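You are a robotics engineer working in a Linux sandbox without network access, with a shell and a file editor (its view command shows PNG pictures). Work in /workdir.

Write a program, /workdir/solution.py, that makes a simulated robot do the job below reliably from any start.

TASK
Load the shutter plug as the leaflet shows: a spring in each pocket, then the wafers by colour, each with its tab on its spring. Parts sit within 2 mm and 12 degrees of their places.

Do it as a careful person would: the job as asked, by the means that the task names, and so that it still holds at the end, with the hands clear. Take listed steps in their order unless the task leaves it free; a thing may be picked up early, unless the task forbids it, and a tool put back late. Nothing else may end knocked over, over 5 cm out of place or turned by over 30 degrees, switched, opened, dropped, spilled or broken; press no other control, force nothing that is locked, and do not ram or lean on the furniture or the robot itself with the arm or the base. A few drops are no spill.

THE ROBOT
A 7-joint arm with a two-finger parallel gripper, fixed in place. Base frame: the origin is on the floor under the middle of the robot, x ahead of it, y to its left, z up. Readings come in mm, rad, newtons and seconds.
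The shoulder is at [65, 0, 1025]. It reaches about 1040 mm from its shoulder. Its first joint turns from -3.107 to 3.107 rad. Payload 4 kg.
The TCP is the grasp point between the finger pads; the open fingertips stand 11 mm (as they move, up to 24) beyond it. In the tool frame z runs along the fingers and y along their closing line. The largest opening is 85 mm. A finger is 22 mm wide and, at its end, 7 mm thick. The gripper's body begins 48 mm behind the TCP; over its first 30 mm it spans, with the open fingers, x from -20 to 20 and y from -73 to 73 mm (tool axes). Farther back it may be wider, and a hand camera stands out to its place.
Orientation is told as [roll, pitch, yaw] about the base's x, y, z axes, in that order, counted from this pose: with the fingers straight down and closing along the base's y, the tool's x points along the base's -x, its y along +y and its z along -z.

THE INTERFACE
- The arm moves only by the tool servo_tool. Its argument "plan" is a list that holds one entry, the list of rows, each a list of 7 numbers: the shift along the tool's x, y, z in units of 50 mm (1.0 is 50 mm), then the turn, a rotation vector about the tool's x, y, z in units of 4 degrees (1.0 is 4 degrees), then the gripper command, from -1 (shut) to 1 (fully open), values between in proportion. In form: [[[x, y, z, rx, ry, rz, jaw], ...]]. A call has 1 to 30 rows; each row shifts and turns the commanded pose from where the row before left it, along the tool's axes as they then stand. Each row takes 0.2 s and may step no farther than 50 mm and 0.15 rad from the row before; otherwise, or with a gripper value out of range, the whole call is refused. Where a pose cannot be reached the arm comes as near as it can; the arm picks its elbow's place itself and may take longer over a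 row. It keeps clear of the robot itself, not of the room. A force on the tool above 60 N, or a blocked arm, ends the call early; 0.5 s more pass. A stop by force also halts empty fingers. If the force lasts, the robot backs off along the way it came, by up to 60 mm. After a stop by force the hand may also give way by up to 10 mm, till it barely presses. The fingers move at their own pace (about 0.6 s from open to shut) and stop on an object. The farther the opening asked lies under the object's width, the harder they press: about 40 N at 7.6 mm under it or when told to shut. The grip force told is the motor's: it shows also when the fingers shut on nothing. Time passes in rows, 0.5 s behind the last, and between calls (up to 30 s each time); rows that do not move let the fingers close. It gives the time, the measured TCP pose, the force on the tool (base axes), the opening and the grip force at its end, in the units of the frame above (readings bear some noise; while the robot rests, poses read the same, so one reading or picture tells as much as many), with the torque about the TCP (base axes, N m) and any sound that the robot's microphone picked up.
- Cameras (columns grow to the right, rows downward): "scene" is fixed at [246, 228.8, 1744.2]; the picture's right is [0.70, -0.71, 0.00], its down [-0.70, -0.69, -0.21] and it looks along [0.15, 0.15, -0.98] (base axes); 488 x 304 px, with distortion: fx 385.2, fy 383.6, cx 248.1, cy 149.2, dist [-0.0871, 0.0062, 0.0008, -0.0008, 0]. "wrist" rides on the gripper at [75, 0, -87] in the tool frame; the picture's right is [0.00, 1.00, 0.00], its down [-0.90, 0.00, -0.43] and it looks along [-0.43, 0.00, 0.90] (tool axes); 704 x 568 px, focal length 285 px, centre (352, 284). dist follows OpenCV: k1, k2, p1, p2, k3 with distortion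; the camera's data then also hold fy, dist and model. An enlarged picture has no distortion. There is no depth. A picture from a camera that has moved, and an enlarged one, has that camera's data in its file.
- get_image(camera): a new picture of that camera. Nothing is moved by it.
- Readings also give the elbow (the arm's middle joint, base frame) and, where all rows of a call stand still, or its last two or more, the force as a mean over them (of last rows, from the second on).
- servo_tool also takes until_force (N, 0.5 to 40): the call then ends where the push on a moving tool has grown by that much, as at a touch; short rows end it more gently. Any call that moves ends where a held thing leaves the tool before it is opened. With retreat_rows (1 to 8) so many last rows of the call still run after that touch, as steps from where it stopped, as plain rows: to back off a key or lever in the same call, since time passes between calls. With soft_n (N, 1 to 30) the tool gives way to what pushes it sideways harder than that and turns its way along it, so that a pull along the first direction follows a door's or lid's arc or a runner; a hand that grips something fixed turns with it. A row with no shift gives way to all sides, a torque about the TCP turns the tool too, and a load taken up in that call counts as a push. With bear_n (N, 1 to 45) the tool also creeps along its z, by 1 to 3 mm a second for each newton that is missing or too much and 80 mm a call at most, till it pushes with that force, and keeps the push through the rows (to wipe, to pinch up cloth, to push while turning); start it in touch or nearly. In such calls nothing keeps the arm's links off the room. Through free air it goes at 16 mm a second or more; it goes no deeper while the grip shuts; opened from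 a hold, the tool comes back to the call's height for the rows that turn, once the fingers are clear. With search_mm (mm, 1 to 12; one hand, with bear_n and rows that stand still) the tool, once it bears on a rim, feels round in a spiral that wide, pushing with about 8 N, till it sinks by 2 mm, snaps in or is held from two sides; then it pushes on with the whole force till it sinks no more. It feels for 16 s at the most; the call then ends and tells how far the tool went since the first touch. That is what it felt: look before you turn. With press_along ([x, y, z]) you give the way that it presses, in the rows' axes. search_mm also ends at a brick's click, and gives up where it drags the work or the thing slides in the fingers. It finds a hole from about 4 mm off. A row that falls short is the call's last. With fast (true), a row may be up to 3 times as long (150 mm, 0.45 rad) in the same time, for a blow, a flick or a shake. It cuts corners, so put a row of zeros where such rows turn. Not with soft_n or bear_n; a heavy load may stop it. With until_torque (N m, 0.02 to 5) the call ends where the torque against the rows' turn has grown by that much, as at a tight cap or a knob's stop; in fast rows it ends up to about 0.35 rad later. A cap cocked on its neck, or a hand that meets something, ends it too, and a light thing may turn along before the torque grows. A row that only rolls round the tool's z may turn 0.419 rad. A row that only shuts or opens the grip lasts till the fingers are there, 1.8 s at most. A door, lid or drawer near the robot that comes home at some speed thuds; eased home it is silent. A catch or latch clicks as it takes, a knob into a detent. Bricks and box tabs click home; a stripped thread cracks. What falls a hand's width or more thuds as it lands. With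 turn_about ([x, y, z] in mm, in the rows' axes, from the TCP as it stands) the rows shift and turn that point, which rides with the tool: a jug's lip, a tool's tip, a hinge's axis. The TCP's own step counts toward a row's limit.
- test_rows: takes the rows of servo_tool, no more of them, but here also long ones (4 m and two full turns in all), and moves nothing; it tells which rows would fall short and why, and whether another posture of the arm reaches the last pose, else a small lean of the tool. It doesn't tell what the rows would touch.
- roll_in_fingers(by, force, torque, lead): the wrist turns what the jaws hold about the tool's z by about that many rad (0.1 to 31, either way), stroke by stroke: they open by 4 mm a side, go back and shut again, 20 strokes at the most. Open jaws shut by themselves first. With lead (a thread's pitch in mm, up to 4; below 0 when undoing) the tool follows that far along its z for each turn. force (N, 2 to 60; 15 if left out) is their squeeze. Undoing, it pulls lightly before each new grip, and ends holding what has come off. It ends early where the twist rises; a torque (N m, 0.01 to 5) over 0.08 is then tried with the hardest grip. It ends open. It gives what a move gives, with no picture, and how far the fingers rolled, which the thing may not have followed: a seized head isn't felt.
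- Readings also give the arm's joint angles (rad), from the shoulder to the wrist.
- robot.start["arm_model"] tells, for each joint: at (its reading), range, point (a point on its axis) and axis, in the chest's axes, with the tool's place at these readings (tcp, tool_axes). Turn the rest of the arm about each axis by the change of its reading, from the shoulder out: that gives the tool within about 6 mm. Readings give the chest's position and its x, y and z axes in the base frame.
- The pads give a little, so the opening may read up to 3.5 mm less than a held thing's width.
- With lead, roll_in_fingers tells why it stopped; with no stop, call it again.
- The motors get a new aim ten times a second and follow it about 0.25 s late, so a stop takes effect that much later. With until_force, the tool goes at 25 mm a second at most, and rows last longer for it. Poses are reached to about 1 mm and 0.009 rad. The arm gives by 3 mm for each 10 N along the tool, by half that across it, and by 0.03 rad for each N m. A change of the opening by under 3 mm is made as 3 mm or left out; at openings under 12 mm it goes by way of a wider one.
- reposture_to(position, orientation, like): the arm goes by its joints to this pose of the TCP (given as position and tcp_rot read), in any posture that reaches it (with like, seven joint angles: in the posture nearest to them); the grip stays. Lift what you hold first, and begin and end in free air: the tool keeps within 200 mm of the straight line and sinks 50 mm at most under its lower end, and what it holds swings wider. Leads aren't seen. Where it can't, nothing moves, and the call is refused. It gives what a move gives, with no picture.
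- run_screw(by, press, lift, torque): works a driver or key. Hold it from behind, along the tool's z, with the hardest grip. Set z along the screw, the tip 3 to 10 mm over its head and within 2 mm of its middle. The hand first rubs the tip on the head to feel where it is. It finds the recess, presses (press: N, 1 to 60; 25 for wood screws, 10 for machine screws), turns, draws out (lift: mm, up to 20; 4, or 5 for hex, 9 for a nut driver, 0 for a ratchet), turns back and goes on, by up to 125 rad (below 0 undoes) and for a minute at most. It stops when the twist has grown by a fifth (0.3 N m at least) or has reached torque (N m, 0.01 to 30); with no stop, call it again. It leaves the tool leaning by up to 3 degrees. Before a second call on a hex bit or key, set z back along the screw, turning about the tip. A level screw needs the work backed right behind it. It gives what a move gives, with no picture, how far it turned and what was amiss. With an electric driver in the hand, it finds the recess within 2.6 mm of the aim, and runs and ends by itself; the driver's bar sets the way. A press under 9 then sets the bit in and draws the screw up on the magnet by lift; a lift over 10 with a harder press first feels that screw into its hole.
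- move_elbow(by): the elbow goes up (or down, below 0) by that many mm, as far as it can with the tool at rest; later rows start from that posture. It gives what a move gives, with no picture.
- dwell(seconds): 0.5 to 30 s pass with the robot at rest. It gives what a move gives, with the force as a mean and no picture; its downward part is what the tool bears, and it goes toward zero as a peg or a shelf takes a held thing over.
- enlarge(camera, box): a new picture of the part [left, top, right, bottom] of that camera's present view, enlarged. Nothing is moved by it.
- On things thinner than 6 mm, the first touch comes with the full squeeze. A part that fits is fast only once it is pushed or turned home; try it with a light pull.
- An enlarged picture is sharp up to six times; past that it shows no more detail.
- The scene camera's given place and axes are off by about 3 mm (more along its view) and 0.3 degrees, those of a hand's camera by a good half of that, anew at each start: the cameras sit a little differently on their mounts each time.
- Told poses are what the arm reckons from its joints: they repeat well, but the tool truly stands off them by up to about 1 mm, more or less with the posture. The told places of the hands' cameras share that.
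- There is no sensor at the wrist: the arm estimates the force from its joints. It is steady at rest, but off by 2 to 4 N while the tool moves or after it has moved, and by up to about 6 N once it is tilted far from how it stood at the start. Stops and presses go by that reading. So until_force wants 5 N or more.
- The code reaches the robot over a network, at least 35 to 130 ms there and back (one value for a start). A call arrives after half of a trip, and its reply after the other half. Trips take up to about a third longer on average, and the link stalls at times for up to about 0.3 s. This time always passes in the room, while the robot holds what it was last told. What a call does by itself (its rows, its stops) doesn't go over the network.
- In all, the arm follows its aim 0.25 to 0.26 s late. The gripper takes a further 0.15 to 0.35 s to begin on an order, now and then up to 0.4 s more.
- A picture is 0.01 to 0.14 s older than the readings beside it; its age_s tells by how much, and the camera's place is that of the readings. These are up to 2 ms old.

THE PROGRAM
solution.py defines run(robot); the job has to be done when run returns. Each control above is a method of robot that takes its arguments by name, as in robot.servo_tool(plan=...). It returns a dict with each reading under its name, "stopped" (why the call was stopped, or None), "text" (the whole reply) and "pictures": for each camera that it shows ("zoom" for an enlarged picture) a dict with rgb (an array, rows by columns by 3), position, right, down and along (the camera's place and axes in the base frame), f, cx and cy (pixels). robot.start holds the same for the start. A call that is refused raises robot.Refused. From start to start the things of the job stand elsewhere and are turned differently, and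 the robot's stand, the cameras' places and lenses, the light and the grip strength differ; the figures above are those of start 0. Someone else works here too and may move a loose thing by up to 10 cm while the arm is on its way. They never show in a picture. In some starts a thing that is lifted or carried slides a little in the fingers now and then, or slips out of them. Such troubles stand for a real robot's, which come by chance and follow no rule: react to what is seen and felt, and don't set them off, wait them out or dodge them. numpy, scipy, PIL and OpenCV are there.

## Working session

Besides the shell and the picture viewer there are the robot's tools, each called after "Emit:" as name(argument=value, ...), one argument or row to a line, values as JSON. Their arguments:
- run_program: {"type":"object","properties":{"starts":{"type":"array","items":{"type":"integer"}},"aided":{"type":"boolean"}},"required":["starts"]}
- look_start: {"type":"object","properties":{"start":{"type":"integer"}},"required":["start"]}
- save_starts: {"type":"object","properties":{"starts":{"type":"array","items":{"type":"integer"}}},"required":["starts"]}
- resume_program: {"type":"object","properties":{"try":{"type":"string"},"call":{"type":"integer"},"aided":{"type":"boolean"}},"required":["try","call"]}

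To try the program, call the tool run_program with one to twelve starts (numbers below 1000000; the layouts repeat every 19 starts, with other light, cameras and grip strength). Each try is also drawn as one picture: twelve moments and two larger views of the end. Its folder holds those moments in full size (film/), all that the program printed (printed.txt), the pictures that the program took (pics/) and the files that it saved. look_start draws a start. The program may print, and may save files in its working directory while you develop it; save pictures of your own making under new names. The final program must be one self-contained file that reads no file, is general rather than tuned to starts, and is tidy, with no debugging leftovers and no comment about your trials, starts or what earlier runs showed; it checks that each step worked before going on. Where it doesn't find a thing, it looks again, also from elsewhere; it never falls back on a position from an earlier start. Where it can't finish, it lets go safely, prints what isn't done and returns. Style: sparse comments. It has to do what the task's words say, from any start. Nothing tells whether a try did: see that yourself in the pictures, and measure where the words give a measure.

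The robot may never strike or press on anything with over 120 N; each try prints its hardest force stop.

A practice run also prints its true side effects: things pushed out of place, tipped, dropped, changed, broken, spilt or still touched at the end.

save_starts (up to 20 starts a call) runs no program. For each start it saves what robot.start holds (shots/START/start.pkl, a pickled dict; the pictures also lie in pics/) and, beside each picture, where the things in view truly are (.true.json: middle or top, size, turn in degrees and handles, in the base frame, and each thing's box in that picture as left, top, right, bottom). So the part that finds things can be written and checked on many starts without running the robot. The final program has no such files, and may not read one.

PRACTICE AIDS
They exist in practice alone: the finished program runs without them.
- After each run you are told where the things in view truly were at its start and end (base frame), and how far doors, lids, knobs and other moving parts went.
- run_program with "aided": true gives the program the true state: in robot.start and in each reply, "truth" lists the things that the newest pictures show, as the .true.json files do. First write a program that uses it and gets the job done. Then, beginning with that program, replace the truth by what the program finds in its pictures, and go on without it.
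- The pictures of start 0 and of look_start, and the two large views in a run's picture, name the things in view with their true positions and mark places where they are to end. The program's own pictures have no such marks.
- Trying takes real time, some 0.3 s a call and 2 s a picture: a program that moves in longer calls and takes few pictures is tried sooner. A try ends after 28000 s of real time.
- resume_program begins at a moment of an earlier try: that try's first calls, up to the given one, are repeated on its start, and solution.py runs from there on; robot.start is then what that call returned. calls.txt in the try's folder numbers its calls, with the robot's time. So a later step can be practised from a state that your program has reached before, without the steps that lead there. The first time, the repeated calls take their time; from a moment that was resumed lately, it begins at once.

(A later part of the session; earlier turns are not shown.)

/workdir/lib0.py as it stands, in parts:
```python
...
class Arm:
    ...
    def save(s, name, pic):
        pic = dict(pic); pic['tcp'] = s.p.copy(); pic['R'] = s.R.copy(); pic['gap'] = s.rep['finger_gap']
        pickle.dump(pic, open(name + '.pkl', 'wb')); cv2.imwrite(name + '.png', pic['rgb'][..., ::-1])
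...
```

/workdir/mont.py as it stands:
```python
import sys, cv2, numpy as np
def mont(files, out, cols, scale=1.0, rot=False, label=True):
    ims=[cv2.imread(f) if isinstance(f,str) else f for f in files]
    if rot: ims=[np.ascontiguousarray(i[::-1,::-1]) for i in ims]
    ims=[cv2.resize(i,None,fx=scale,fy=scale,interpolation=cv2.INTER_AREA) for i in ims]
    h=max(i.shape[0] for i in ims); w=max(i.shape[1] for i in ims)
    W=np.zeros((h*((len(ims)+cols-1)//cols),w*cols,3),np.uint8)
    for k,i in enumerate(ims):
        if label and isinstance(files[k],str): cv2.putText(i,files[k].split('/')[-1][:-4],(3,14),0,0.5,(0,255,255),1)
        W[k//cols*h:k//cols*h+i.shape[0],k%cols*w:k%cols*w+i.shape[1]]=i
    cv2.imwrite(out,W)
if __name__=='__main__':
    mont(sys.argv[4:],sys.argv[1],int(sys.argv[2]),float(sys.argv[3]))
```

Emit:
run_program(
  starts=[3000,3001,3002,3003,3004,3005,3006,3007,3008,3009,3010,3011],
)

```text
start 3000: the program ran to its end; ended at 1770 s after 1174 calls; force stops 0; side effects: none; picture: runs/079_start3000/film.png
truly, at the start (base frame, mm): copper wafer middle [736.0, 263.0, 763.0], turned -26.0 degrees; brass wafer middle [635.0, 313.0, 763.0], turned -26.0 degrees; steel wafer middle [685.0, 288.0, 763.0], turned -26.0 degrees; steel wafer middle [660.0, 300.0, 763.0], turned -26.0 degrees; copper wafer middle [711.0, 276.0, 763.0], turned -26.0 degrees; brass wafer middle [610.0, 325.0, 763.0], turned -26.0 degrees; spring holder middle [389.0, 523.0, 750.0], turned -45.0 degrees; shutter plug middle [530.0, 424.0, 776.0], turned -45.0 degrees
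truly, at the end (base frame, mm): wafer spring middle [515.0, 428.0, 778.0], turned 71.0 degrees; copper wafer middle [536.0, 421.0, 778.0], turned -45.0 degrees; wafer spring middle [524.0, 419.0, 778.0], turned 159.0 degrees; brass wafer middle [538.0, 415.0, 778.0], turned 135.0 degrees; wafer spring middle [541.0, 426.0, 778.0], turned 1.0 degrees; steel wafer middle [529.0, 424.0, 778.0], turned 135.0 degrees; wafer spring middle [522.0, 444.0, 778.0], turned 118.0 degrees; steel wafer middle [526.0, 430.0, 778.0], turned -45.0 degrees; wafer spring middle [534.0, 410.0, 778.0], turned -122.0 degrees; wafer spring middle [531.0, 435.0, 778.0], turned -151.0 degrees; brass wafer middle [453.0, 453.0, 741.0], turned 67.0 degrees; shutter plug middle [528.0, 427.0, 776.0], turned -45.0 degrees; spring holder middle [389.0, 523.0, 750.0], turned -45.0 degrees; leaflet middle [667.0, 680.0, 873.0], turned -55.0 degrees; wafer holder middle [672.0, 293.0, 749.0], turned -26.0 degrees
Trying again: the fingers do not hold the part
Trying again: stopped in row 6: the held thing left the tool; the commanded pose is now the measured one
Trying again: the fingers do not hold the part
Trying again: stopped in row 3: the held thing left the tool; the commanded pose is now the measured one
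Trying again: the fingers do not hold the part
Trying again: stopped in row 3: the held thing left the tool; the commanded pose is now the measured one
Trying again: the fingers do not hold the part
Trying again: stopped in row 3: the held thing left the tool; the commanded pose is now the measured one
Trying again: the fingers do not hold the part
Trying again: stopped in row 3: the held thing left the tool; the commanded pose is now the measured one
Trying again: the fingers do not hold the part
Trying again: stopped in row 3: the held thing left the tool; the commanded pose is now the measured one
Trying again: the fingers do not hold the part
Trying again: the fingers do not hold the part
Trying again: the fingers do not hold the part
Trying again: the fingers do not hold the part
Trying again: stopped in row 3: the held thing left the tool; the commanded pose is now the measured one
Trying again: the fingers do not hold the part
Trying again: stopped in row 5: the held thing left the tool; the commanded pose is now the measured one
Trying again: the fingers do not hold the part
Trying again: the fingers do not hold the part
Trying again: the fingers do not hold the part
Trying again: the fingers do not hold the part
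Trying again: the fingers do not hold the part
Trying again: the fingers do not hold the part
Trying again: the fingers do not hold the part
Trying again: the fingers do not hold the part
Trying again: the fingers do not hold the part
Trying again: the fingers do not hold the part
Trying again: the fingers do not hold the part
Not done (too many attempts failed). Counted from the blue end, springs [] and wafers [2] are not in.

start 3001: the program ran to its end; ended at 733 s after 441 calls; force stops 0; side effects: none; picture: runs/079_start3001/film.png
truly, at the start (base frame, mm): copper wafer middle [569.0, 274.0, 763.0], turned -28.0 degrees; brass wafer middle [470.0, 327.0, 763.0], turned -28.0 degrees; wafer spring middle [294.0, 573.0, 746.0], turned 73.0 degrees; steel wafer middle [519.0, 301.0, 763.0], turned -28.0 degrees; steel wafer middle [495.0, 314.0, 763.0], turned -28.0 degrees; wafer spring middle [402.0, 617.0, 746.0], turned 128.0 degrees; copper wafer middle [544.0, 287.0, 763.0], turned -28.0 degrees; wafer spring middle [343.0, 494.0, 746.0], turned -37.0 degrees; brass wafer middle [445.0, 340.0, 763.0], turned -28.0 degrees; wafer holder middle [506.0, 306.0, 749.0], turned -28.0 degrees; shutter plug middle [460.0, 495.0, 776.0], turned -45.0 degrees; spring holder middle [318.0, 594.0, 750.0], turned -45.0 degrees; leaflet middle [706.0, 607.0, 873.0], turned -58.0 degrees
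truly, at the end (base frame, mm): wafer spring middle [465.0, 478.0, 778.0], turned -90.0 degrees; copper wafer middle [467.0, 489.0, 778.0], turned -45.0 degrees; wafer spring middle [447.0, 496.0, 778.0], turned 161.0 degrees; brass wafer middle [470.0, 482.0, 779.0], turned 135.0 degrees; wafer spring middle [472.0, 494.0, 778.0], turned 161.0 degrees; steel wafer middle [461.0, 492.0, 778.0], turned 135.0 degrees; wafer spring middle [454.0, 512.0, 778.0], turned -148.0 degrees; steel wafer middle [458.0, 498.0, 778.0], turned -45.0 degrees; wafer spring middle [463.0, 503.0, 778.0], turned 104.0 degrees; copper wafer middle [449.0, 507.0, 778.0], turned -45.0 degrees; wafer spring middle [456.0, 487.0, 778.0], turned -31.0 degrees; brass wafer middle [452.0, 501.0, 778.0], turned 135.0 degrees; shutter plug middle [460.0, 495.0, 776.0], turned -45.0 degrees; wafer holder middle [508.0, 305.0, 749.0], turned -28.0 degrees; spring holder middle [318.0, 594.0, 750.0], turned -45.0 degrees; leaflet middle [706.0, 607.0, 873.0], turned -58.0 degrees
Done: six springs and six wafers are in.

start 3002: the program ran to its end; ended at 709 s after 435 calls; force stops 0; side effects: none; picture: runs/079_start3002/film.png
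truly, at the start (base frame, mm): brass wafer middle [585.0, 278.0, 763.0], turned -56.0 degrees; brass wafer middle [570.0, 302.0, 763.0], turned -56.0 degrees; spring holder middle [318.0, 523.0, 750.0], turned -45.0 degrees; shutter plug middle [460.0, 424.0, 776.0], turned -45.0 degrees
truly, at the end (base frame, mm): wafer spring middle [465.0, 408.0, 778.0], turned -90.0 degrees; copper wafer middle [467.0, 419.0, 779.0], turned -46.0 degrees; wafer spring middle [456.0, 417.0, 778.0], turned 162.0 degrees; brass wafer middle [470.0, 412.0, 779.0], turned 135.0 degrees; wafer spring middle [447.0, 426.0, 778.0], turned -151.0 degrees; steel wafer middle [461.0, 421.0, 778.0], turned 136.0 degrees; wafer spring middle [472.0, 423.0, 778.0], turned 86.0 degrees; steel wafer middle [458.0, 428.0, 778.0], turned -45.0 degrees; wafer spring middle [463.0, 433.0, 778.0], turned -73.0 degrees; copper wafer middle [449.0, 437.0, 778.0], turned -45.0 degrees; wafer spring middle [453.0, 442.0, 778.0], turned 142.0 degrees; brass wafer middle [451.0, 431.0, 778.0], turned 136.0 degrees; shutter plug middle [459.0, 424.0, 776.0], turned -45.0 degrees; wafer holder middle [607.0, 244.0, 749.0], turned -56.0 degrees; spring holder middle [318.0, 523.0, 750.0], turned -45.0 degrees; leaflet middle [679.0, 510.0, 873.0], turned -48.0 degrees
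Trying again: stopped in row 1: the held thing left the tool; the commanded pose is now the measured one
Done: six springs and six wafers are in.

start 3003: the program ran to its end; ended at 752 s after 468 calls; force stops 0; side effects: none; picture: runs/079_start3003/film.png
truly, at the start (base frame, mm): copper wafer middle [538.0, 178.0, 763.0], turned -65.0 degrees; brass wafer middle [490.0, 280.0, 763.0], turned -65.0 degrees; steel wafer middle [514.0, 229.0, 763.0], turned -65.0 degrees; steel wafer middle [502.0, 254.0, 763.0], turned -65.0 degrees; copper wafer middle [526.0, 204.0, 763.0], turned -65.0 degrees; wafer spring middle [379.0, 397.0, 746.0], turned -85.0 degrees; brass wafer middle [478.0, 305.0, 763.0], turned -65.0 degrees; wafer holder middle [507.0, 241.0, 749.0], turned -65.0 degrees
truly, at the end (base frame, mm): wafer spring middle [463.0, 432.0, 778.0], turned -121.0 degrees; copper wafer middle [467.0, 419.0, 778.0], turned -44.0 degrees; wafer spring middle [472.0, 423.0, 778.0], turned 123.0 degrees; brass wafer middle [470.0, 412.0, 778.0], turned 135.0 degrees; wafer spring middle [465.0, 407.0, 778.0], turned -86.0 degrees; steel wafer middle [460.0, 421.0, 778.0], turned 135.0 degrees; wafer spring middle [453.0, 442.0, 778.0], turned 175.0 degrees; steel wafer middle [458.0, 428.0, 778.0], turned -45.0 degrees; wafer spring middle [456.0, 416.0, 778.0], turned 177.0 degrees; copper wafer middle [449.0, 437.0, 778.0], turned -45.0 degrees; wafer spring middle [447.0, 426.0, 778.0], turned -91.0 degrees; brass wafer middle [451.0, 430.0, 778.0], turned 135.0 degrees; wafer holder middle [506.0, 241.0, 749.0], turned -65.0 degrees; shutter plug middle [459.0, 424.0, 776.0], turned -45.0 degrees; spring holder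 middle [318.0, 523.0, 750.0], turned -45.0 degrees; leaflet middle [656.0, 551.0, 873.0], turned -28.0 degrees
Done: six springs and six wafers are in.

start 3004: the program ran to its end; ended at 724 s after 439 calls; force stops 0; side effects: none; picture: runs/079_start3004/film.png
truly, at the start (base frame, mm): copper wafer middle [683.0, 270.0, 763.0], turned -68.0 degrees; brass wafer middle [642.0, 374.0, 763.0], turned -68.0 degrees; steel wafer middle [662.0, 322.0, 763.0], turned -68.0 degrees; steel wafer middle [652.0, 348.0, 763.0], turned -68.0 degrees; copper wafer middle [673.0, 296.0, 763.0], turned -68.0 degrees; spring holder middle [354.0, 559.0, 750.0], turned -45.0 degrees; shutter plug middle [495.0, 460.0, 776.0], turned -45.0 degrees
truly, at the end (base frame, mm): wafer spring middle [507.0, 459.0, 778.0], turned 114.0 degrees; copper wafer middle [502.0, 454.0, 778.0], turned -45.0 degrees; wafer spring middle [482.0, 461.0, 778.0], turned -166.0 degrees; brass wafer middle [505.0, 448.0, 778.0], turned 134.0 degrees; wafer spring middle [500.0, 443.0, 778.0], turned 0.0 degrees; steel wafer middle [496.0, 457.0, 778.0], turned 135.0 degrees; wafer spring middle [497.0, 468.0, 778.0], turned -124.0 degrees; steel wafer middle [493.0, 463.0, 778.0], turned -45.0 degrees; wafer spring middle [489.0, 477.0, 778.0], turned -150.0 degrees; copper wafer middle [484.0, 473.0, 778.0], turned -45.0 degrees; wafer spring middle [491.0, 452.0, 778.0], turned 59.0 degrees; brass wafer middle [487.0, 466.0, 778.0], turned 135.0 degrees; shutter plug middle [494.0, 460.0, 776.0], turned -45.0 degrees; wafer holder middle [656.0, 334.0, 749.0], turned -69.0 degrees; spring holder middle [354.0, 559.0, 750.0], turned -45.0 degrees
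Done: six springs and six wafers are in.

start 3005: the program ran to its end; ended at 1505 s after 883 calls; force stops 0; side effects: none; picture: runs/079_start3005/film.png
truly, at the start (base frame, mm): copper wafer middle [599.0, 186.0, 763.0], turned -27.0 degrees; brass wafer middle [499.0, 237.0, 763.0], turned -27.0 degrees; steel wafer middle [549.0, 212.0, 763.0], turned -27.0 degrees; steel wafer middle [524.0, 224.0, 763.0], turned -27.0 degrees; copper wafer middle [574.0, 199.0, 763.0], turned -27.0 degrees; brass wafer middle [474.0, 249.0, 763.0], turned -27.0 degrees; spring holder middle [389.0, 453.0, 750.0], turned -45.0 degrees; shutter plug middle [530.0, 354.0, 776.0], turned -45.0 degrees; wafer holder middle [536.0, 217.0, 749.0], turned -27.0 degrees
truly, at the end (base frame, mm): wafer spring middle [533.0, 362.0, 778.0], turned -67.0 degrees; copper wafer middle [538.0, 347.0, 779.0], turned -45.0 degrees; wafer spring middle [518.0, 355.0, 778.0], turned -29.0 degrees; brass wafer middle [541.0, 341.0, 778.0], turned 136.0 degrees; wafer spring middle [524.0, 371.0, 778.0], turned 85.0 degrees; steel wafer middle [532.0, 350.0, 778.0], turned 135.0 degrees; wafer spring middle [543.0, 352.0, 778.0], turned 150.0 degrees; steel wafer middle [529.0, 357.0, 778.0], turned -45.0 degrees; wafer spring middle [536.0, 336.0, 778.0], turned 5.0 degrees; copper wafer middle [520.0, 366.0, 778.0], turned -45.0 degrees; wafer spring middle [527.0, 345.0, 778.0], turned 61.0 degrees; brass wafer middle [522.0, 359.0, 778.0], turned 135.0 degrees; wafer holder middle [535.0, 216.0, 749.0], turned -27.0 degrees; shutter plug middle [531.0, 353.0, 776.0], turned -45.0 degrees; spring holder middle [389.0, 453.0, 750.0], turned -45.0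 degrees; leaflet middle [634.0, 573.0, 873.0], turned -52.0 degrees
Trying again: stopped in row 10: the held thing left the tool; the commanded pose is now the measured one
Trying again: stopped in row 3: the held thing left the tool; the commanded pose is now the measured one
Trying again: stopped in row 8: the held thing left the tool; the commanded pose is now the measured one
Trying again: the arm did not get there
Trying again: the arm did not get there
Trying again: stopped in row 5: the held thing left the tool; the commanded pose is now the measured one
Done: six springs and six wafers are in.

start 3006: the program ran to its end; ended at 678 s after 415 calls; force stops 0; side effects: none; picture: runs/079_start3006/film.png
truly, at the start (base frame, mm): spring holder middle [305.0, 450.0, 750.0], turned -47.0 degrees
truly, at the end (base frame, mm): wafer spring middle [473.0, 352.0, 778.0], turned 120.0 degrees; copper wafer middle [467.0, 347.0, 778.0], turned -45.0 degrees; wafer spring middle [463.0, 361.0, 778.0], turned -125.0 degrees; brass wafer middle [470.0, 341.0, 779.0], turned 134.0 degrees; wafer spring middle [454.0, 370.0, 778.0], turned -116.0 degrees; steel wafer middle [461.0, 350.0, 778.0], turned 135.0 degrees; wafer spring middle [447.0, 355.0, 778.0], turned 152.0 degrees; steel wafer middle [458.0, 357.0, 778.0], turned -45.0 degrees; wafer spring middle [466.0, 336.0, 778.0], turned 90.0 degrees; copper wafer middle [449.0, 366.0, 778.0], turned -45.0 degrees; wafer spring middle [457.0, 345.0, 778.0], turned -93.0 degrees; brass wafer middle [452.0, 359.0, 778.0], turned 135.0 degrees; wafer holder middle [442.0, 195.0, 749.0], turned -44.0 degrees; shutter plug middle [460.0, 353.0, 776.0], turned -45.0 degrees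; leaflet middle [559.0, 499.0, 873.0], turned -59.0 degrees; spring holder middle [305.0, 450.0, 750.0], turned -47.0 degrees
Done: six springs and six wafers are in.

start 3007: the program ran to its end; ended at 885 s after 526 calls; force stops 0; side effects: none; picture: runs/079_start3007/film.png
truly, at the start (base frame, mm): steel wafer middle [645.0, 300.0, 763.0], turned -23.0 degrees; shutter plug middle [566.0, 460.0, 776.0], turned -45.0 degrees; wafer holder middle [632.0, 305.0, 749.0], turned -23.0 degrees
truly, at the end (base frame, mm): wafer spring middle [568.0, 468.0, 778.0], turned -16.0 degrees; copper wafer middle [573.0, 454.0, 778.0], turned -45.0 degrees; wafer spring middle [571.0, 443.0, 778.0], turned 59.0 degrees; brass wafer middle [576.0, 448.0, 778.0], turned 135.0 degrees; wafer spring middle [562.0, 452.0, 778.0], turned 36.0 degrees; steel wafer middle [566.0, 457.0, 778.0], turned 135.0 degrees; wafer spring middle [553.0, 461.0, 778.0], turned 122.0 degrees; steel wafer middle [564.0, 463.0, 778.0], turned -44.0 degrees; wafer spring middle [560.0, 477.0, 778.0], turned 30.0 degrees; copper wafer middle [554.0, 472.0, 778.0], turned -45.0 degrees; wafer spring middle [578.0, 459.0, 778.0], turned 61.0 degrees; brass wafer middle [557.0, 466.0, 778.0], turned 135.0 degrees; shutter plug middle [565.0, 460.0, 776.0], turned -45.0 degrees; wafer holder middle [631.0, 305.0, 749.0], turned -23.0 degrees; spring holder middle [424.0, 559.0, 750.0], turned -45.0 degrees
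Done: six springs and six wafers are in.

start 3008: the program ran to its end; ended at 696 s after 421 calls; force stops 0; side effects: none; picture: runs/079_start3008/film.png
truly, at the start (base frame, mm): 
truly, at the end (base frame, mm): wafer spring middle [607.0, 336.0, 778.0], turned 2.0 degrees; copper wafer middle [609.0, 348.0, 778.0], turned -45.0 degrees; wafer spring middle [598.0, 346.0, 778.0], turned 151.0 degrees; brass wafer middle [611.0, 341.0, 778.0], turned 137.0 degrees; wafer spring middle [614.0, 352.0, 778.0], turned -87.0 degrees; steel wafer middle [602.0, 350.0, 778.0], turned 135.0 degrees; wafer spring middle [588.0, 355.0, 778.0], turned -28.0 degrees; steel wafer middle [599.0, 357.0, 778.0], turned -45.0 degrees; wafer spring middle [604.0, 362.0, 778.0], turned 30.0 degrees; copper wafer middle [590.0, 366.0, 778.0], turned -45.0 degrees; wafer spring middle [595.0, 371.0, 778.0], turned 51.0 degrees; brass wafer middle [593.0, 359.0, 778.0], turned 136.0 degrees; wafer holder middle [542.0, 194.0, 749.0], turned -61.0 degrees; shutter plug middle [601.0, 353.0, 776.0], turned -45.0 degrees; spring holder middle [460.0, 453.0, 750.0], turned -45.0 degrees
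Done: six springs and six wafers are in.

start 3009: the program ran to its end; ended at 738 s after 437 calls; force stops 0; side effects: none; picture: runs/079_start3009/film.png
truly, at the start (base frame, mm): wafer spring middle [269.0, 526.0, 746.0], turned 118.0 degrees; brass wafer middle [401.0, 335.0, 763.0], turned -48.0 degrees; wafer spring middle [310.0, 523.0, 746.0], turned 176.0 degrees; steel wafer middle [438.0, 293.0, 763.0], turned -48.0 degrees; steel wafer middle [420.0, 314.0, 763.0], turned -48.0 degrees; copper wafer middle [457.0, 272.0, 763.0], turned -48.0 degrees; brass wafer middle [382.0, 356.0, 763.0], turned -48.0 degrees; wafer holder middle [428.0, 303.0, 749.0], turned -48.0 degrees; shutter plug middle [495.0, 460.0, 776.0], turned -45.0 degrees
truly, at the end (base frame, mm): wafer spring middle [507.0, 458.0, 778.0], turned 127.0 degrees; copper wafer middle [503.0, 453.0, 778.0], turned -45.0 degrees; wafer spring middle [498.0, 467.0, 778.0], turned 117.0 degrees; brass wafer middle [505.0, 447.0, 779.0], turned 135.0 degrees; wafer spring middle [482.0, 461.0, 778.0], turned 179.0 degrees; steel wafer middle [496.0, 456.0, 778.0], turned 135.0 degrees; wafer spring middle [491.0, 452.0, 778.0], turned -26.0 degrees; steel wafer middle [493.0, 463.0, 779.0], turned -45.0 degrees; wafer spring middle [489.0, 477.0, 778.0], turned 141.0 degrees; copper wafer middle [484.0, 472.0, 778.0], turned -45.0 degrees; wafer spring middle [501.0, 442.0, 778.0], turned 30.0 degrees; brass wafer middle [487.0, 465.0, 778.0], turned 135.0 degrees; wafer holder middle [428.0, 302.0, 749.0], turned -48.0 degrees; shutter plug middle [495.0, 459.0, 776.0], turned -45.0 degrees; leaflet middle [669.0, 514.0, 873.0], turned -38.0 degrees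; spring holder middle [354.0, 559.0, 750.0], turned -45.0 degrees
Done: six springs and six wafers are in.

start 3010: the program ran to its end; ended at 862 s after 523 calls; force stops 0; side effects: none; picture: runs/079_start3010/film.png
truly, at the start (base frame, mm): copper wafer middle [621.0, 317.0, 763.0], turned -13.0 degrees; brass wafer middle [512.0, 342.0, 763.0], turned -13.0 degrees; wafer spring middle [316.0, 547.0, 746.0], turned -65.0 degrees; steel wafer middle [567.0, 329.0, 763.0], turned -13.0 degrees; steel wafer middle [539.0, 336.0, 763.0], turned -13.0 degrees; copper wafer middle [594.0, 323.0, 763.0], turned -13.0 degrees; wafer spring middle [419.0, 627.0, 746.0], turned 29.0 degrees; brass wafer middle [485.0, 348.0, 763.0], turned -13.0 degrees; wafer holder middle [553.0, 331.0, 749.0], turned -13.0 degrees; spring holder middle [388.0, 405.0, 750.0], turned -34.0 degrees; shutter plug middle [530.0, 495.0, 776.0], turned -45.0 degrees
truly, at the end (base frame, mm): wafer spring middle [522.0, 514.0, 778.0], turned 114.0 degrees; copper wafer middle [536.0, 491.0, 778.0], turned -45.0 degrees; wafer spring middle [534.0, 480.0, 778.0], turned 153.0 degrees; brass wafer middle [539.0, 484.0, 778.0], turned 135.0 degrees; wafer spring middle [531.0, 505.0, 778.0], turned -62.0 degrees; steel wafer middle [530.0, 494.0, 778.0], turned 135.0 degrees; wafer spring middle [541.0, 496.0, 778.0], turned 80.0 degrees; steel wafer middle [527.0, 500.0, 778.0], turned -45.0 degrees; wafer spring middle [516.0, 498.0, 778.0], turned 175.0 degrees; copper wafer middle [518.0, 509.0, 778.0], turned -45.0 degrees; wafer spring middle [525.0, 489.0, 778.0], turned -92.0 degrees; brass wafer middle [520.0, 503.0, 778.0], turned 135.0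 degrees; wafer holder middle [552.0, 331.0, 749.0], turned -13.0 degrees; shutter plug middle [529.0, 497.0, 776.0], turned -45.0 degrees; spring holder middle [389.0, 406.0, 750.0], turned -34.0 degrees; leaflet middle [622.0, 702.0, 873.0], turned -55.0 degrees
Done: six springs and six wafers are in.

start 3011: the program ran to its end; ended at 1475 s after 847 calls; force stops 0; side effects: none; picture: runs/079_start3011/film.png
truly, at the start (base frame, mm): copper wafer middle [546.0, 269.0, 763.0], turned -39.0 degrees; brass wafer middle [458.0, 339.0, 763.0], turned -39.0 degrees; steel wafer middle [502.0, 304.0, 763.0], turned -39.0 degrees; steel wafer middle [480.0, 321.0, 763.0], turned -39.0 degrees; copper wafer middle [524.0, 286.0, 763.0], turned -39.0 degrees; brass wafer middle [437.0, 356.0, 763.0], turned -39.0 degrees; spring holder middle [354.0, 559.0, 750.0], turned -45.0 degrees; shutter plug middle [495.0, 460.0, 776.0], turned -45.0 degrees
truly, at the end (base frame, mm): wafer spring middle [508.0, 458.0, 778.0], turned 122.0 degrees; copper wafer middle [503.0, 453.0, 778.0], turned -45.0 degrees; wafer spring middle [501.0, 443.0, 778.0], turned -150.0 degrees; brass wafer middle [506.0, 447.0, 778.0], turned 135.0 degrees; wafer spring middle [483.0, 460.0, 778.0], turned -49.0 degrees; steel wafer middle [496.0, 456.0, 778.0], turned 136.0 degrees; wafer spring middle [492.0, 452.0, 778.0], turned -113.0 degrees; steel wafer middle [494.0, 463.0, 779.0], turned -45.0 degrees; wafer spring middle [498.0, 467.0, 778.0], turned -107.0 degrees; copper wafer middle [484.0, 472.0, 778.0], turned -45.0 degrees; wafer spring middle [489.0, 476.0, 778.0], turned -32.0 degrees; brass wafer middle [487.0, 465.0, 778.0], turned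 135.0 degrees; wafer holder middle [490.0, 311.0, 749.0], turned -39.0 degrees; shutter plug middle [495.0, 459.0, 776.0], turned -45.0 degrees; spring holder middle [354.0, 559.0, 750.0], turned -45.0 degrees
Trying again: stopped in row 3: the held thing left the tool; the commanded pose is now the measured one
Trying again: stopped in row 1: the held thing left the tool; the commanded pose is now the measured one
Trying again: stopped in row 20: the held thing left the tool; the commanded pose is now the measured one
Trying again: stopped in row 9: the held thing left the tool; the commanded pose is now the measured one
Trying again: stopped in row 4: the held thing left the tool; the commanded pose is now the measured one
Done: six springs and six wafers are in.
```

```bash
cd /workdir && ls runs/079_start3000 | head; ls runs/079_start3000/pics | wc -l; ls runs/079_start3000/pics | grep png | sed -n 60,140p | tr '\n' ' '; cat /tmp/sheet.py; cat /tmp/where.py; cat off.py; cat src/z_dev.py
```

```text
calls.txt
film
film.png
pics
printed.txt
solution.py
394
1211_zoom.png 1213_zoom.png 1215_zoom.png 1217_zoom.png 1219_wrist.png 128_zoom.png 139_zoom.png 142_zoom.png 144_zoom.png 159_zoom.png 171_zoom.png 174_zoom.png 176_zoom.png 178_zoom.png 190_zoom.png 202_zoom.png 206_zoom.png 208_zoom.png 210_zoom.png 212_wrist.png 214_zoom.png 216_zoom.png 218_zoom.png 220_zoom.png 222_zoom.png 226_zoom.png 237_zoom.png 262_zoom.png 264_zoom.png 267_zoom.png 278_zoom.png 309_zoom.png 311_zoom.png 314_zoom.png 326_zoom.png 350_zoom.png 352_zoom.png 356_zoom.png 366_zoom.png 387_zoom.png 389_zoom.png 393_zoom.png 402_zoom.png 426_zoom.png 428_zoom.png 431_zoom.png 443_zoom.png 515_zoom.png 517_zoom.png 519_zoom.png 521_zoom.png 523_wrist.png 546_zoom.png 548_zoom.png 550_zoom.png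 552_zoom.png 554_zoom.png 556_wrist.png 578_zoom.png 580_zoom.png 582_zoom.png 584_zoom.png 586_zoom.png 588_wrist.png 612_zoom.png 614_zoom.png 616_zoom.png 618_zoom.png 620_zoom.png 622_wrist.png 644_zoom.png 646_zoom.png 648_zoom.png 650_zoom.png 652_zoom.png 654_wrist.png 678_zoom.png 680_zoom.png 682_zoom.png 684_zoom.png 686_zoom.png import sys,glob,re
from PIL import Image, ImageDraw
d=sys.argv[1]; a,b=int(sys.argv[2]),int(sys.argv[3]); cols=int(sys.argv[4]) if len(sys.argv)>4 else 5
fs=sorted(glob.glob(d+'/pics/*.png'),key=lambda f:int(re.search(r'(\d+)_\w+\.png',f).group(1)))
fs=[f for f in fs if a<=int(re.search(r'(\d+)_\w+\.png',f).group(1))<=b]
w=1800//cols; h=int(w*568/704)
W=Image.new('RGB',(w*cols,h*((len(fs)+cols-1)//cols)))
for i,f in enumerate(fs):
    im=Image.open(f).resize((w,h)); ImageDraw.Draw(im).text((3,3),f.split('/')[-1],fill='red'); W.paste(im,(w*(i%cols),h*(i//cols)))
W.save('/tmp/m.png'); print([f.split('/')[-1] for f in fs])
import sys,glob,re,json
import numpy as np
from PIL import Image, ImageDraw
d=sys.argv[1]; a,b=int(sys.argv[2]),int(sys.argv[3]); P=np.array(eval(sys.argv[4]),float)
fs=sorted(glob.glob(d+'/pics/*.png'),key=lambda f:int(re.search(r'(\d+)_\w+\.png',f).group(1)))
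fs=[f for f in fs if a<=int(re.search(r'(\d+)_\w+\.png',f).group(1))<=b]
tiles=[]
for f in fs:
    c=json.load(open(f[:-4]+'.json'))
    q=P-np.array(c['position']); z=q@np.array(c['along'])
    u=c['cx']+c['f']*(q@np.array(c['right']))/z; v=c['cy']+c['f']*(q@np.array(c['down']))/z
    im=Image.open(f)
    if z>0 and 0<u<im.width and 0<v<im.height:
        t=im.crop((int(u)-75,int(v)-75,int(u)+75,int(v)+75)).resize((300,300)); ImageDraw.Draw(t).text((3,3),f.split('/')[-1],fill='red'); tiles.append(t); print(f,round(u),round(v))
W=Image.new('RGB',(1800,300*((len(tiles)+5)//6)))
for i,t in enumerate(tiles): W.paste(t,(300*(i%6),300*(i//6)))
W.save('/tmp/m.png')
import glob, re, os, sys, numpy as np
def log(*a): pass
def tag(*a): pass
exec(''.join(open(f'/workdir/src/{n}.py').read() for n in ('a_head','b_see','c_arm','d_job')))
from ld import *
import dv
np.set_printoptions(suppress=True,precision=2,linewidth=200,legacy='1.25')
def V(f):
    d=dv.view(f); v=View(d,d['at'],d['axes']); v.d=d; return v
def mid(v,z): return v.lift(v.at+v.ray([352,284]),z)
def nums(l): return [float(x) for x in re.findall(r'-?\d+\.?\d*(?:e-?\d+)?',l)]
def job_of(d):
    L=open(d+'/log.txt').read().split('\n')
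    j=Job.__new__(Job); j.chance=np.random.default_rng(0); j.misses=0; j.spots=[]; j.awkward=[]; j.rack=None; j.open=list(range(6))
    k=[i for i,l in enumerate(L) if l.startswith('plug ') and nums(l)[-1]>.6][0]
    n=nums(L[k]); name=re.search(r'v\d+_\w+',L[k-1]).group()
    j.neutral=plug_grey(V(f'{d}/{name}.png'),np.array(n[:3]),n[3])
    f=[nums(l) for l in L if l.startswith('fit')][:2]; f=np.mean(f,0); j.plug,j.yaw=f[:3],f[3]; j.bench=j.plug[2]-36
    v=V(sorted(glob.glob(d+'/*_over.png'))[0]); flat=Map(v,j.place(0,0,-36),j.yaw,(420,260),1.5)
    j.wood=Wood(flat.rgb[flat.away(j.place(0,-60,0))<130],j.neutral); j.leaflet_room=room_map(flat,leaflet_area(flat,j.wood)); j.front=front_edge(flat)
    j.log=L; j.cradle=j.plug.copy(); j.seated=set()
    return j
def triples(d):
    fs=sorted(glob.glob(d+'/*_three.png'))
    return [fs[k:k+3] for k in range(0,len(fs)-2,3)]


import sys, pickle, traceback, time
_tag = ['v']; _n = [0]
def tag(t, n=1): _tag[:] = [t] * n + ['v']
def log(*a): print(*a)
_zoom, _look, _run = Arm.zoom, Arm.look, run
def _look2(self, *a, **k):
    v = _look(self, *a, **k); _n[0] += 1
    name = _tag.pop(0) if _tag[0] != 'v' else sys._getframe(1).f_code.co_name
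    name = f'v{_n[0]:03d}_{name}'
    cv2.imwrite(name + '.png', v.rgb[..., ::-1].astype(np.uint8))
    pickle.dump(dict(f=v.f[0], cx=v.c[0] + .5, cy=v.c[1] + .5, at=v.at, axes=v.axes, p=self.p, R=self.R, mount=self.mount, gap=self.gap), open(name + '.pkl', 'wb'))
    print(f'      [{name} t={self.reply["t"]}]')
    return v
Arm.look = _look2
_read = Arm.read
def _read2(self, reply, sync=False):
    _read(self, reply, sync)
    if reply['stopped']: print('   STOP', reply['t'], reply['stopped'], reply['position'], reply['finger_gap'])
Arm.read = _read2
def run(robot):
    out = sys.stdout; sys.stdout = open('log.txt', 'w', buffering=1); np.set_printoptions(suppress=True, precision=2, linewidth=200, legacy='1.25')
    t0 = time.time()
    try: _run(robot)
    except Exception: traceback.print_exc(file=sys.stdout); out.write('CRASH\n')
    print('real time', time.time() - t0); sys.stdout = out
```

View /workdir/runs/079_start3000/film.png

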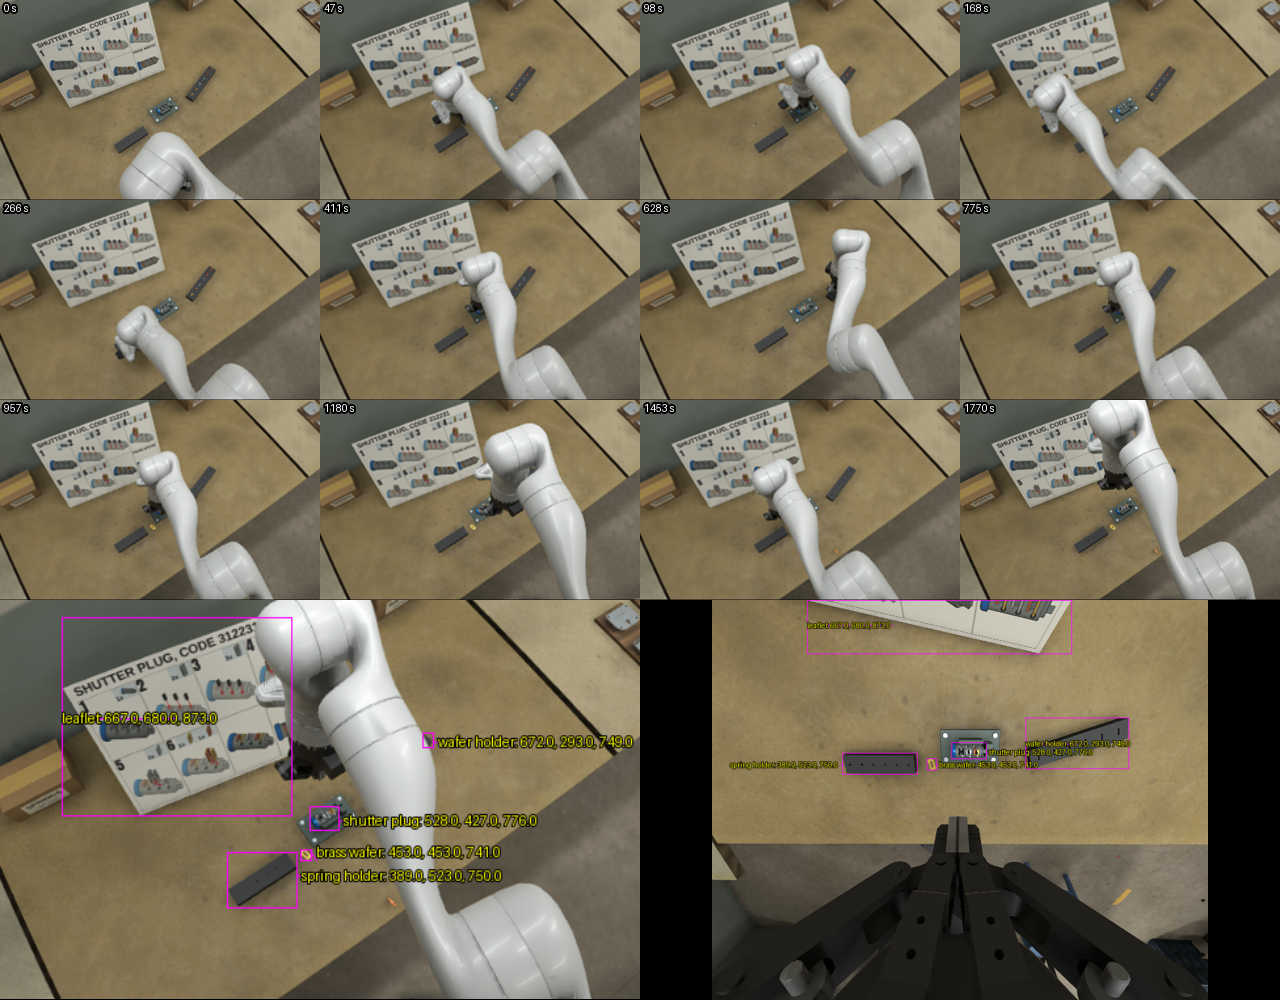

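```bash
cd /workdir && python3 /tmp/sheet.py runs/079_start3000 385 590 5; sed -n 380,560p runs/079_start3000/calls.txt | tr '\n' ';' | cut -c1-6000
```

```text
['387_zoom.png', '389_zoom.png', '393_zoom.png', '402_zoom.png', '426_zoom.png', '428_zoom.png', '431_zoom.png', '443_zoom.png', '515_zoom.png', '517_zoom.png', '519_zoom.png', '521_zoom.png', '523_wrist.png', '546_zoom.png', '548_zoom.png', '550_zoom.png', '552_zoom.png', '554_zoom.png', '556_wrist.png', '578_zoom.png', '580_zoom.png', '582_zoom.png', '584_zoom.png', '586_zoom.png', '588_wrist.png']
380 614.5 s enlarge;381 616.6 s servo_tool;382 616.8 s enlarge;383 622.4 s servo_tool;384 623.6 s servo_tool;385 623.7 s enlarge;386 625.1 s servo_tool;387 627.9 s servo_tool;388 630.5 s servo_tool;389 633.1 s servo_tool;390 634.7 s servo_tool;391 636.1 s servo_tool;392 638.3 s servo_tool;393 639.8 s servo_tool;394 645.4 s servo_tool;395 646.6 s servo_tool;396 646.7 s enlarge;397 648.1 s servo_tool;398 650.9 s servo_tool;399 653.5 s servo_tool;400 656.1 s servo_tool;401 657.3 s servo_tool;402 658.5 s servo_tool;403 659.6 s servo_tool;404 660.8 s servo_tool;405 662.0 s servo_tool;406 663.5 s servo_tool;407 664.9 s servo_tool;408 666.1 s servo_tool;409 667.8 s servo_tool;410 669.2 s servo_tool;411 672.0 s servo_tool;412 674.6 s servo_tool;413 675.8 s servo_tool;414 677.0 s servo_tool;415 678.1 s servo_tool;416 679.3 s servo_tool;417 680.5 s servo_tool;418 681.9 s servo_tool;419 683.3 s servo_tool;420 684.5 s servo_tool;421 686.3 s servo_tool;422 687.6 s servo_tool;423 690.4 s servo_tool;424 693.0 s servo_tool;425 695.6 s servo_tool;426 696.8 s servo_tool;427 698.0 s servo_tool;428 699.1 s servo_tool;429 700.9 s servo_tool;430 702.3 s servo_tool;431 705.1 s servo_tool;432 707.7 s servo_tool;433 710.2 s servo_tool;434 711.4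 s servo_tool;435 712.6 s servo_tool;436 713.8 s servo_tool;437 715.0 s servo_tool;438 716.1 s servo_tool;439 717.5 s servo_tool;440 718.9 s servo_tool;441 720.1 s servo_tool;442 721.9 s servo_tool;443 723.3 s servo_tool;444 726.0 s servo_tool;445 728.6 s servo_tool;446 731.2 s servo_tool;447 732.4 s servo_tool;448 733.6 s servo_tool;449 734.8 s servo_tool;450 736.1 s servo_tool;451 737.3 s servo_tool;452 738.5 s servo_tool;453 740.7 s servo_tool;454 742.5 s servo_tool;455 744.5 s servo_tool;456 745.6 s servo_tool;457 746.8 s servo_tool;458 748.0 s servo_tool;459 749.2 s servo_tool;460 750.4 s servo_tool;461 751.6 s servo_tool;462 752.8 s servo_tool;463 754.1 s servo_tool;464 755.9 s servo_tool;465 756.0 s enlarge;466 757.4 s servo_tool;467 757.5 s enlarge;468 759.1 s servo_tool;469 759.2 s enlarge;470 761.0 s servo_tool;471 761.1 s enlarge;472 766.6 s servo_tool;473 766.7 s get_image;474 768.8 s servo_tool;475 770.8 s servo_tool;476 772.1 s servo_tool;477 774.9 s servo_tool;478 776.1 s servo_tool;479 777.3 s servo_tool;480 778.5 s servo_tool;481 779.7 s servo_tool;482 780.9 s servo_tool;483 782.0 s servo_tool;484 783.2 s servo_tool;485 784.4 s servo_tool;486 785.6 s servo_tool;487 786.8 s servo_tool;488 788.0 s servo_tool;489 789.1 s servo_tool;490 791.7 s servo_tool;491 793.3 s servo_tool;492 794.9 s servo_tool;493 796.5 s servo_tool;494 797.7 s servo_tool;495 797.8 s enlarge;496 799.9 s servo_tool;497 800.0 s enlarge;498 801.4 s servo_tool;499 801.5 s enlarge;500 803.1 s servo_tool;501 803.2 s enlarge;502 805.0 s servo_tool;503 805.0 s enlarge;504 810.6 s servo_tool;505 810.7 s get_image;506 813.0 s servo_tool;507 815.0 s servo_tool;508 816.4 s servo_tool;509 819.2 s servo_tool;510 820.4 s servo_tool;511 821.6 s servo_tool;512 822.8 s servo_tool;513 823.9 s servo_tool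;514 825.1 s servo_tool;515 826.3 s servo_tool;516 827.5 s servo_tool;517 828.7 s servo_tool;518 829.8 s servo_tool;519 831.0 s servo_tool;520 832.2 s servo_tool;521 833.4 s servo_tool;522 835.8 s servo_tool;523 836.8 s servo_tool;524 838.4 s servo_tool;525 840.1 s servo_tool;526 840.2 s enlarge;527 842.3 s servo_tool;528 842.4 s enlarge;529 843.8 s servo_tool;530 843.9 s enlarge;531 845.5 s servo_tool;532 845.6 s enlarge;533 847.4 s servo_tool;534 847.5 s enlarge;535 852.9 s servo_tool;536 853.0 s get_image;537 855.3 s servo_tool;538 857.2 s servo_tool;539 858.6 s servo_tool;540 861.4 s servo_tool;541 864.0 s servo_tool;542 866.6 s servo_tool;543 867.8 s servo_tool;544 869.0 s servo_tool;545 870.1 s servo_tool;546 871.3 s servo_tool;547 872.5 s servo_tool;548 873.7 s servo_tool;549 874.9 s servo_tool;550 876.0 s servo_tool;551 877.2 s servo_tool;552 878.4 s servo_tool;553 879.6 s servo_tool;554 880.8 s servo_tool;555 883.0 s servo_tool;556 883.8 s servo_tool;557 885.4 s servo_tool;558 887.2 s servo_tool;559 887.3 s enlarge;560 889.4 s servo_tool;
```

View /tmp/m.png

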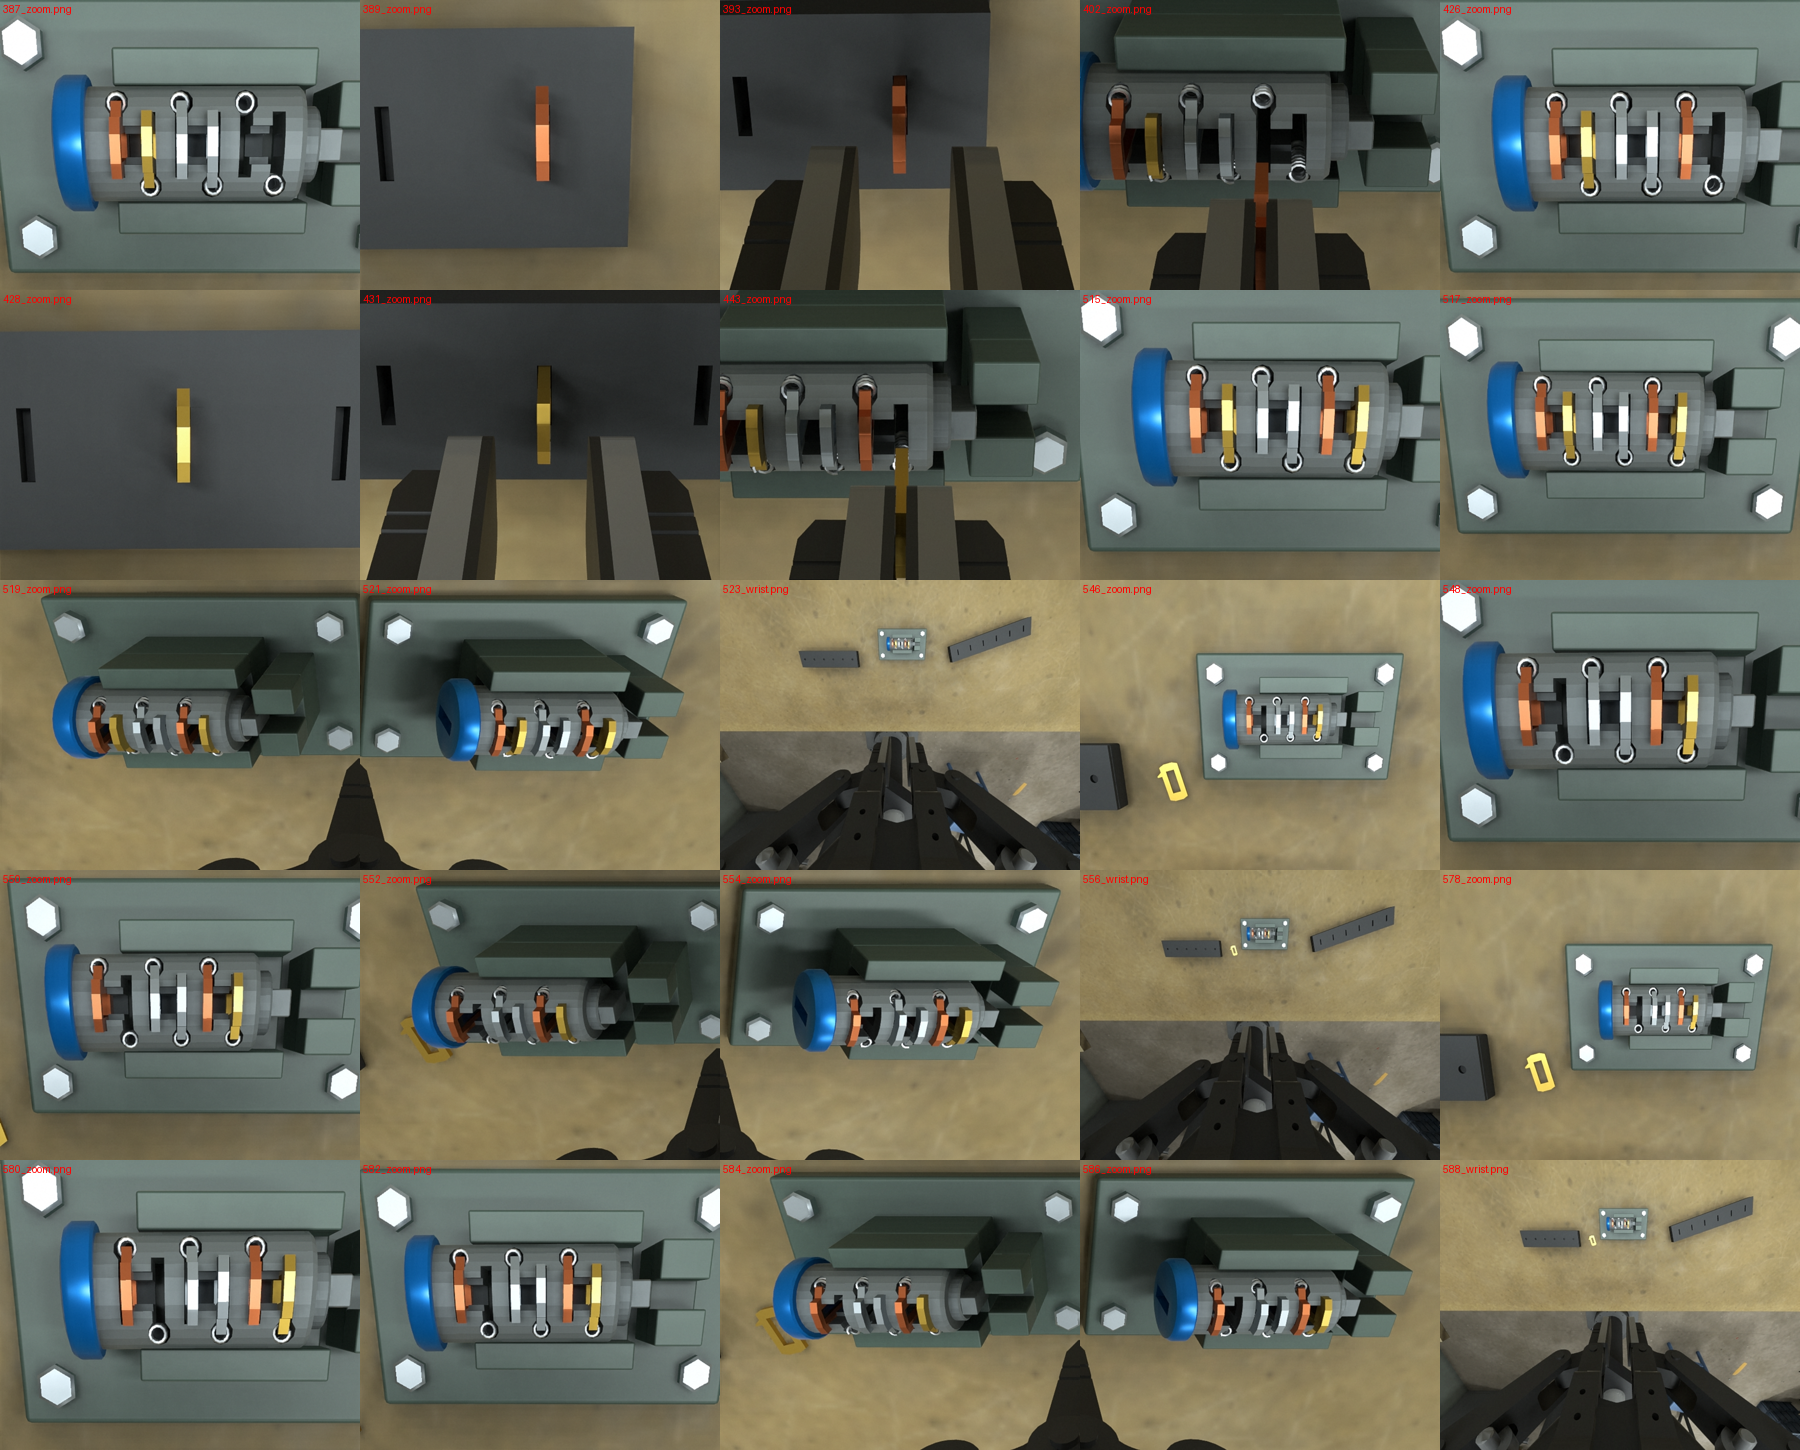

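```bash
cd /workdir && ls runs/079_start3000/pics | grep png | sort -n | head -20 | tr '\n' ' '; cat runs/079_start3000/pics/515_zoom.json; cat ld.py | head -40; cat dv.py | head -30
```

```text
000_scene.png 000_wrist.png 001_wrist.png 002_scene.png 004_zoom.png 008_wrist.png 009_zoom.png 014_zoom.png 016_zoom.png 019_wrist.png 021_zoom.png 024_zoom.png 026_zoom.png 040_zoom.png 053_zoom.png 056_zoom.png 070_zoom.png 083_zoom.png 086_zoom.png 099_zoom.png {"position": [522.6, 428.2, 929.1], "right": [0.7044, -0.7098, 0.0015], "down": [-0.6421, -0.6363, 0.4276], "along": [-0.3025, -0.3021, -0.904], "f": 1252.3, "cx": 352.0, "cy": 875.8, "age_s": 0.027}import pickle, glob, numpy as np, cv2, json
from mont import mont
def load(f): return pickle.load(open(f,'rb'))
def bgr(f): 
    p=load(f) if isinstance(f,str) else f
    return np.ascontiguousarray(p['rgb'][...,::-1])
def lab(im,t): im=im.copy(); cv2.putText(im,str(t),(3,16),0,0.55,(0,255,255),1); return im
def crop(im,w,h,s=1,du=0,dv=0):
    H,W=im.shape[:2]; return cv2.resize(im[H//2+dv-h//2:H//2+dv+h//2,W//2+du-w//2:W//2+du+w//2],None,fx=s,fy=s,interpolation=cv2.INTER_CUBIC)
def runs(*n): return sorted([d for k in n for d in glob.glob(f'/workdir/runs/{k:03d}_start*')],key=lambda d:int(d.split('start')[-1]))
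import sys
from ld import *
def view(f):
    import importlib
    d=load(f[:-4]+'.pkl'); d['rgb']=cv2.imread(f[:-4]+'.png')[...,::-1]; return d
if __name__=='__main__':
    # run pattern cols w h scale
    r,pat,cols,w,h,s=sys.argv[1:7]; fs=sorted(f for p in pat.split(',') for f in glob.glob(f'/workdir/runs/{r}/v*_{p}.png'))
    a,b=(int(sys.argv[7]),int(sys.argv[8])) if len(sys.argv)>7 else (0,999)
    fs=[f for f in fs if a<=int(f.split('/')[-1][1:4])<=b]
    mont([lab(crop(cv2.imread(f),int(w),int(h),float(s)),f.split('/')[-2].split('start')[1]+':'+f.split('/')[-1][1:-4][:12]) for f in fs],'/tmp/a.png',int(cols))
```

```bash
cd /workdir && python3 -c "
from PIL import Image
ims=[Image.open('runs/079_start3000/pics/'+n) for n in ('426_zoom.png','515_zoom.png','548_zoom.png','580_zoom.png')]
w,h=880,710
m=Image.new('RGB',(2*w,2*h))
for i,im in enumerate(ims): m.paste(im.resize((w,h)),((i%2)*w,(i//2)*h))
m.save('/tmp/m.png')"
```

```text
(no output)
```

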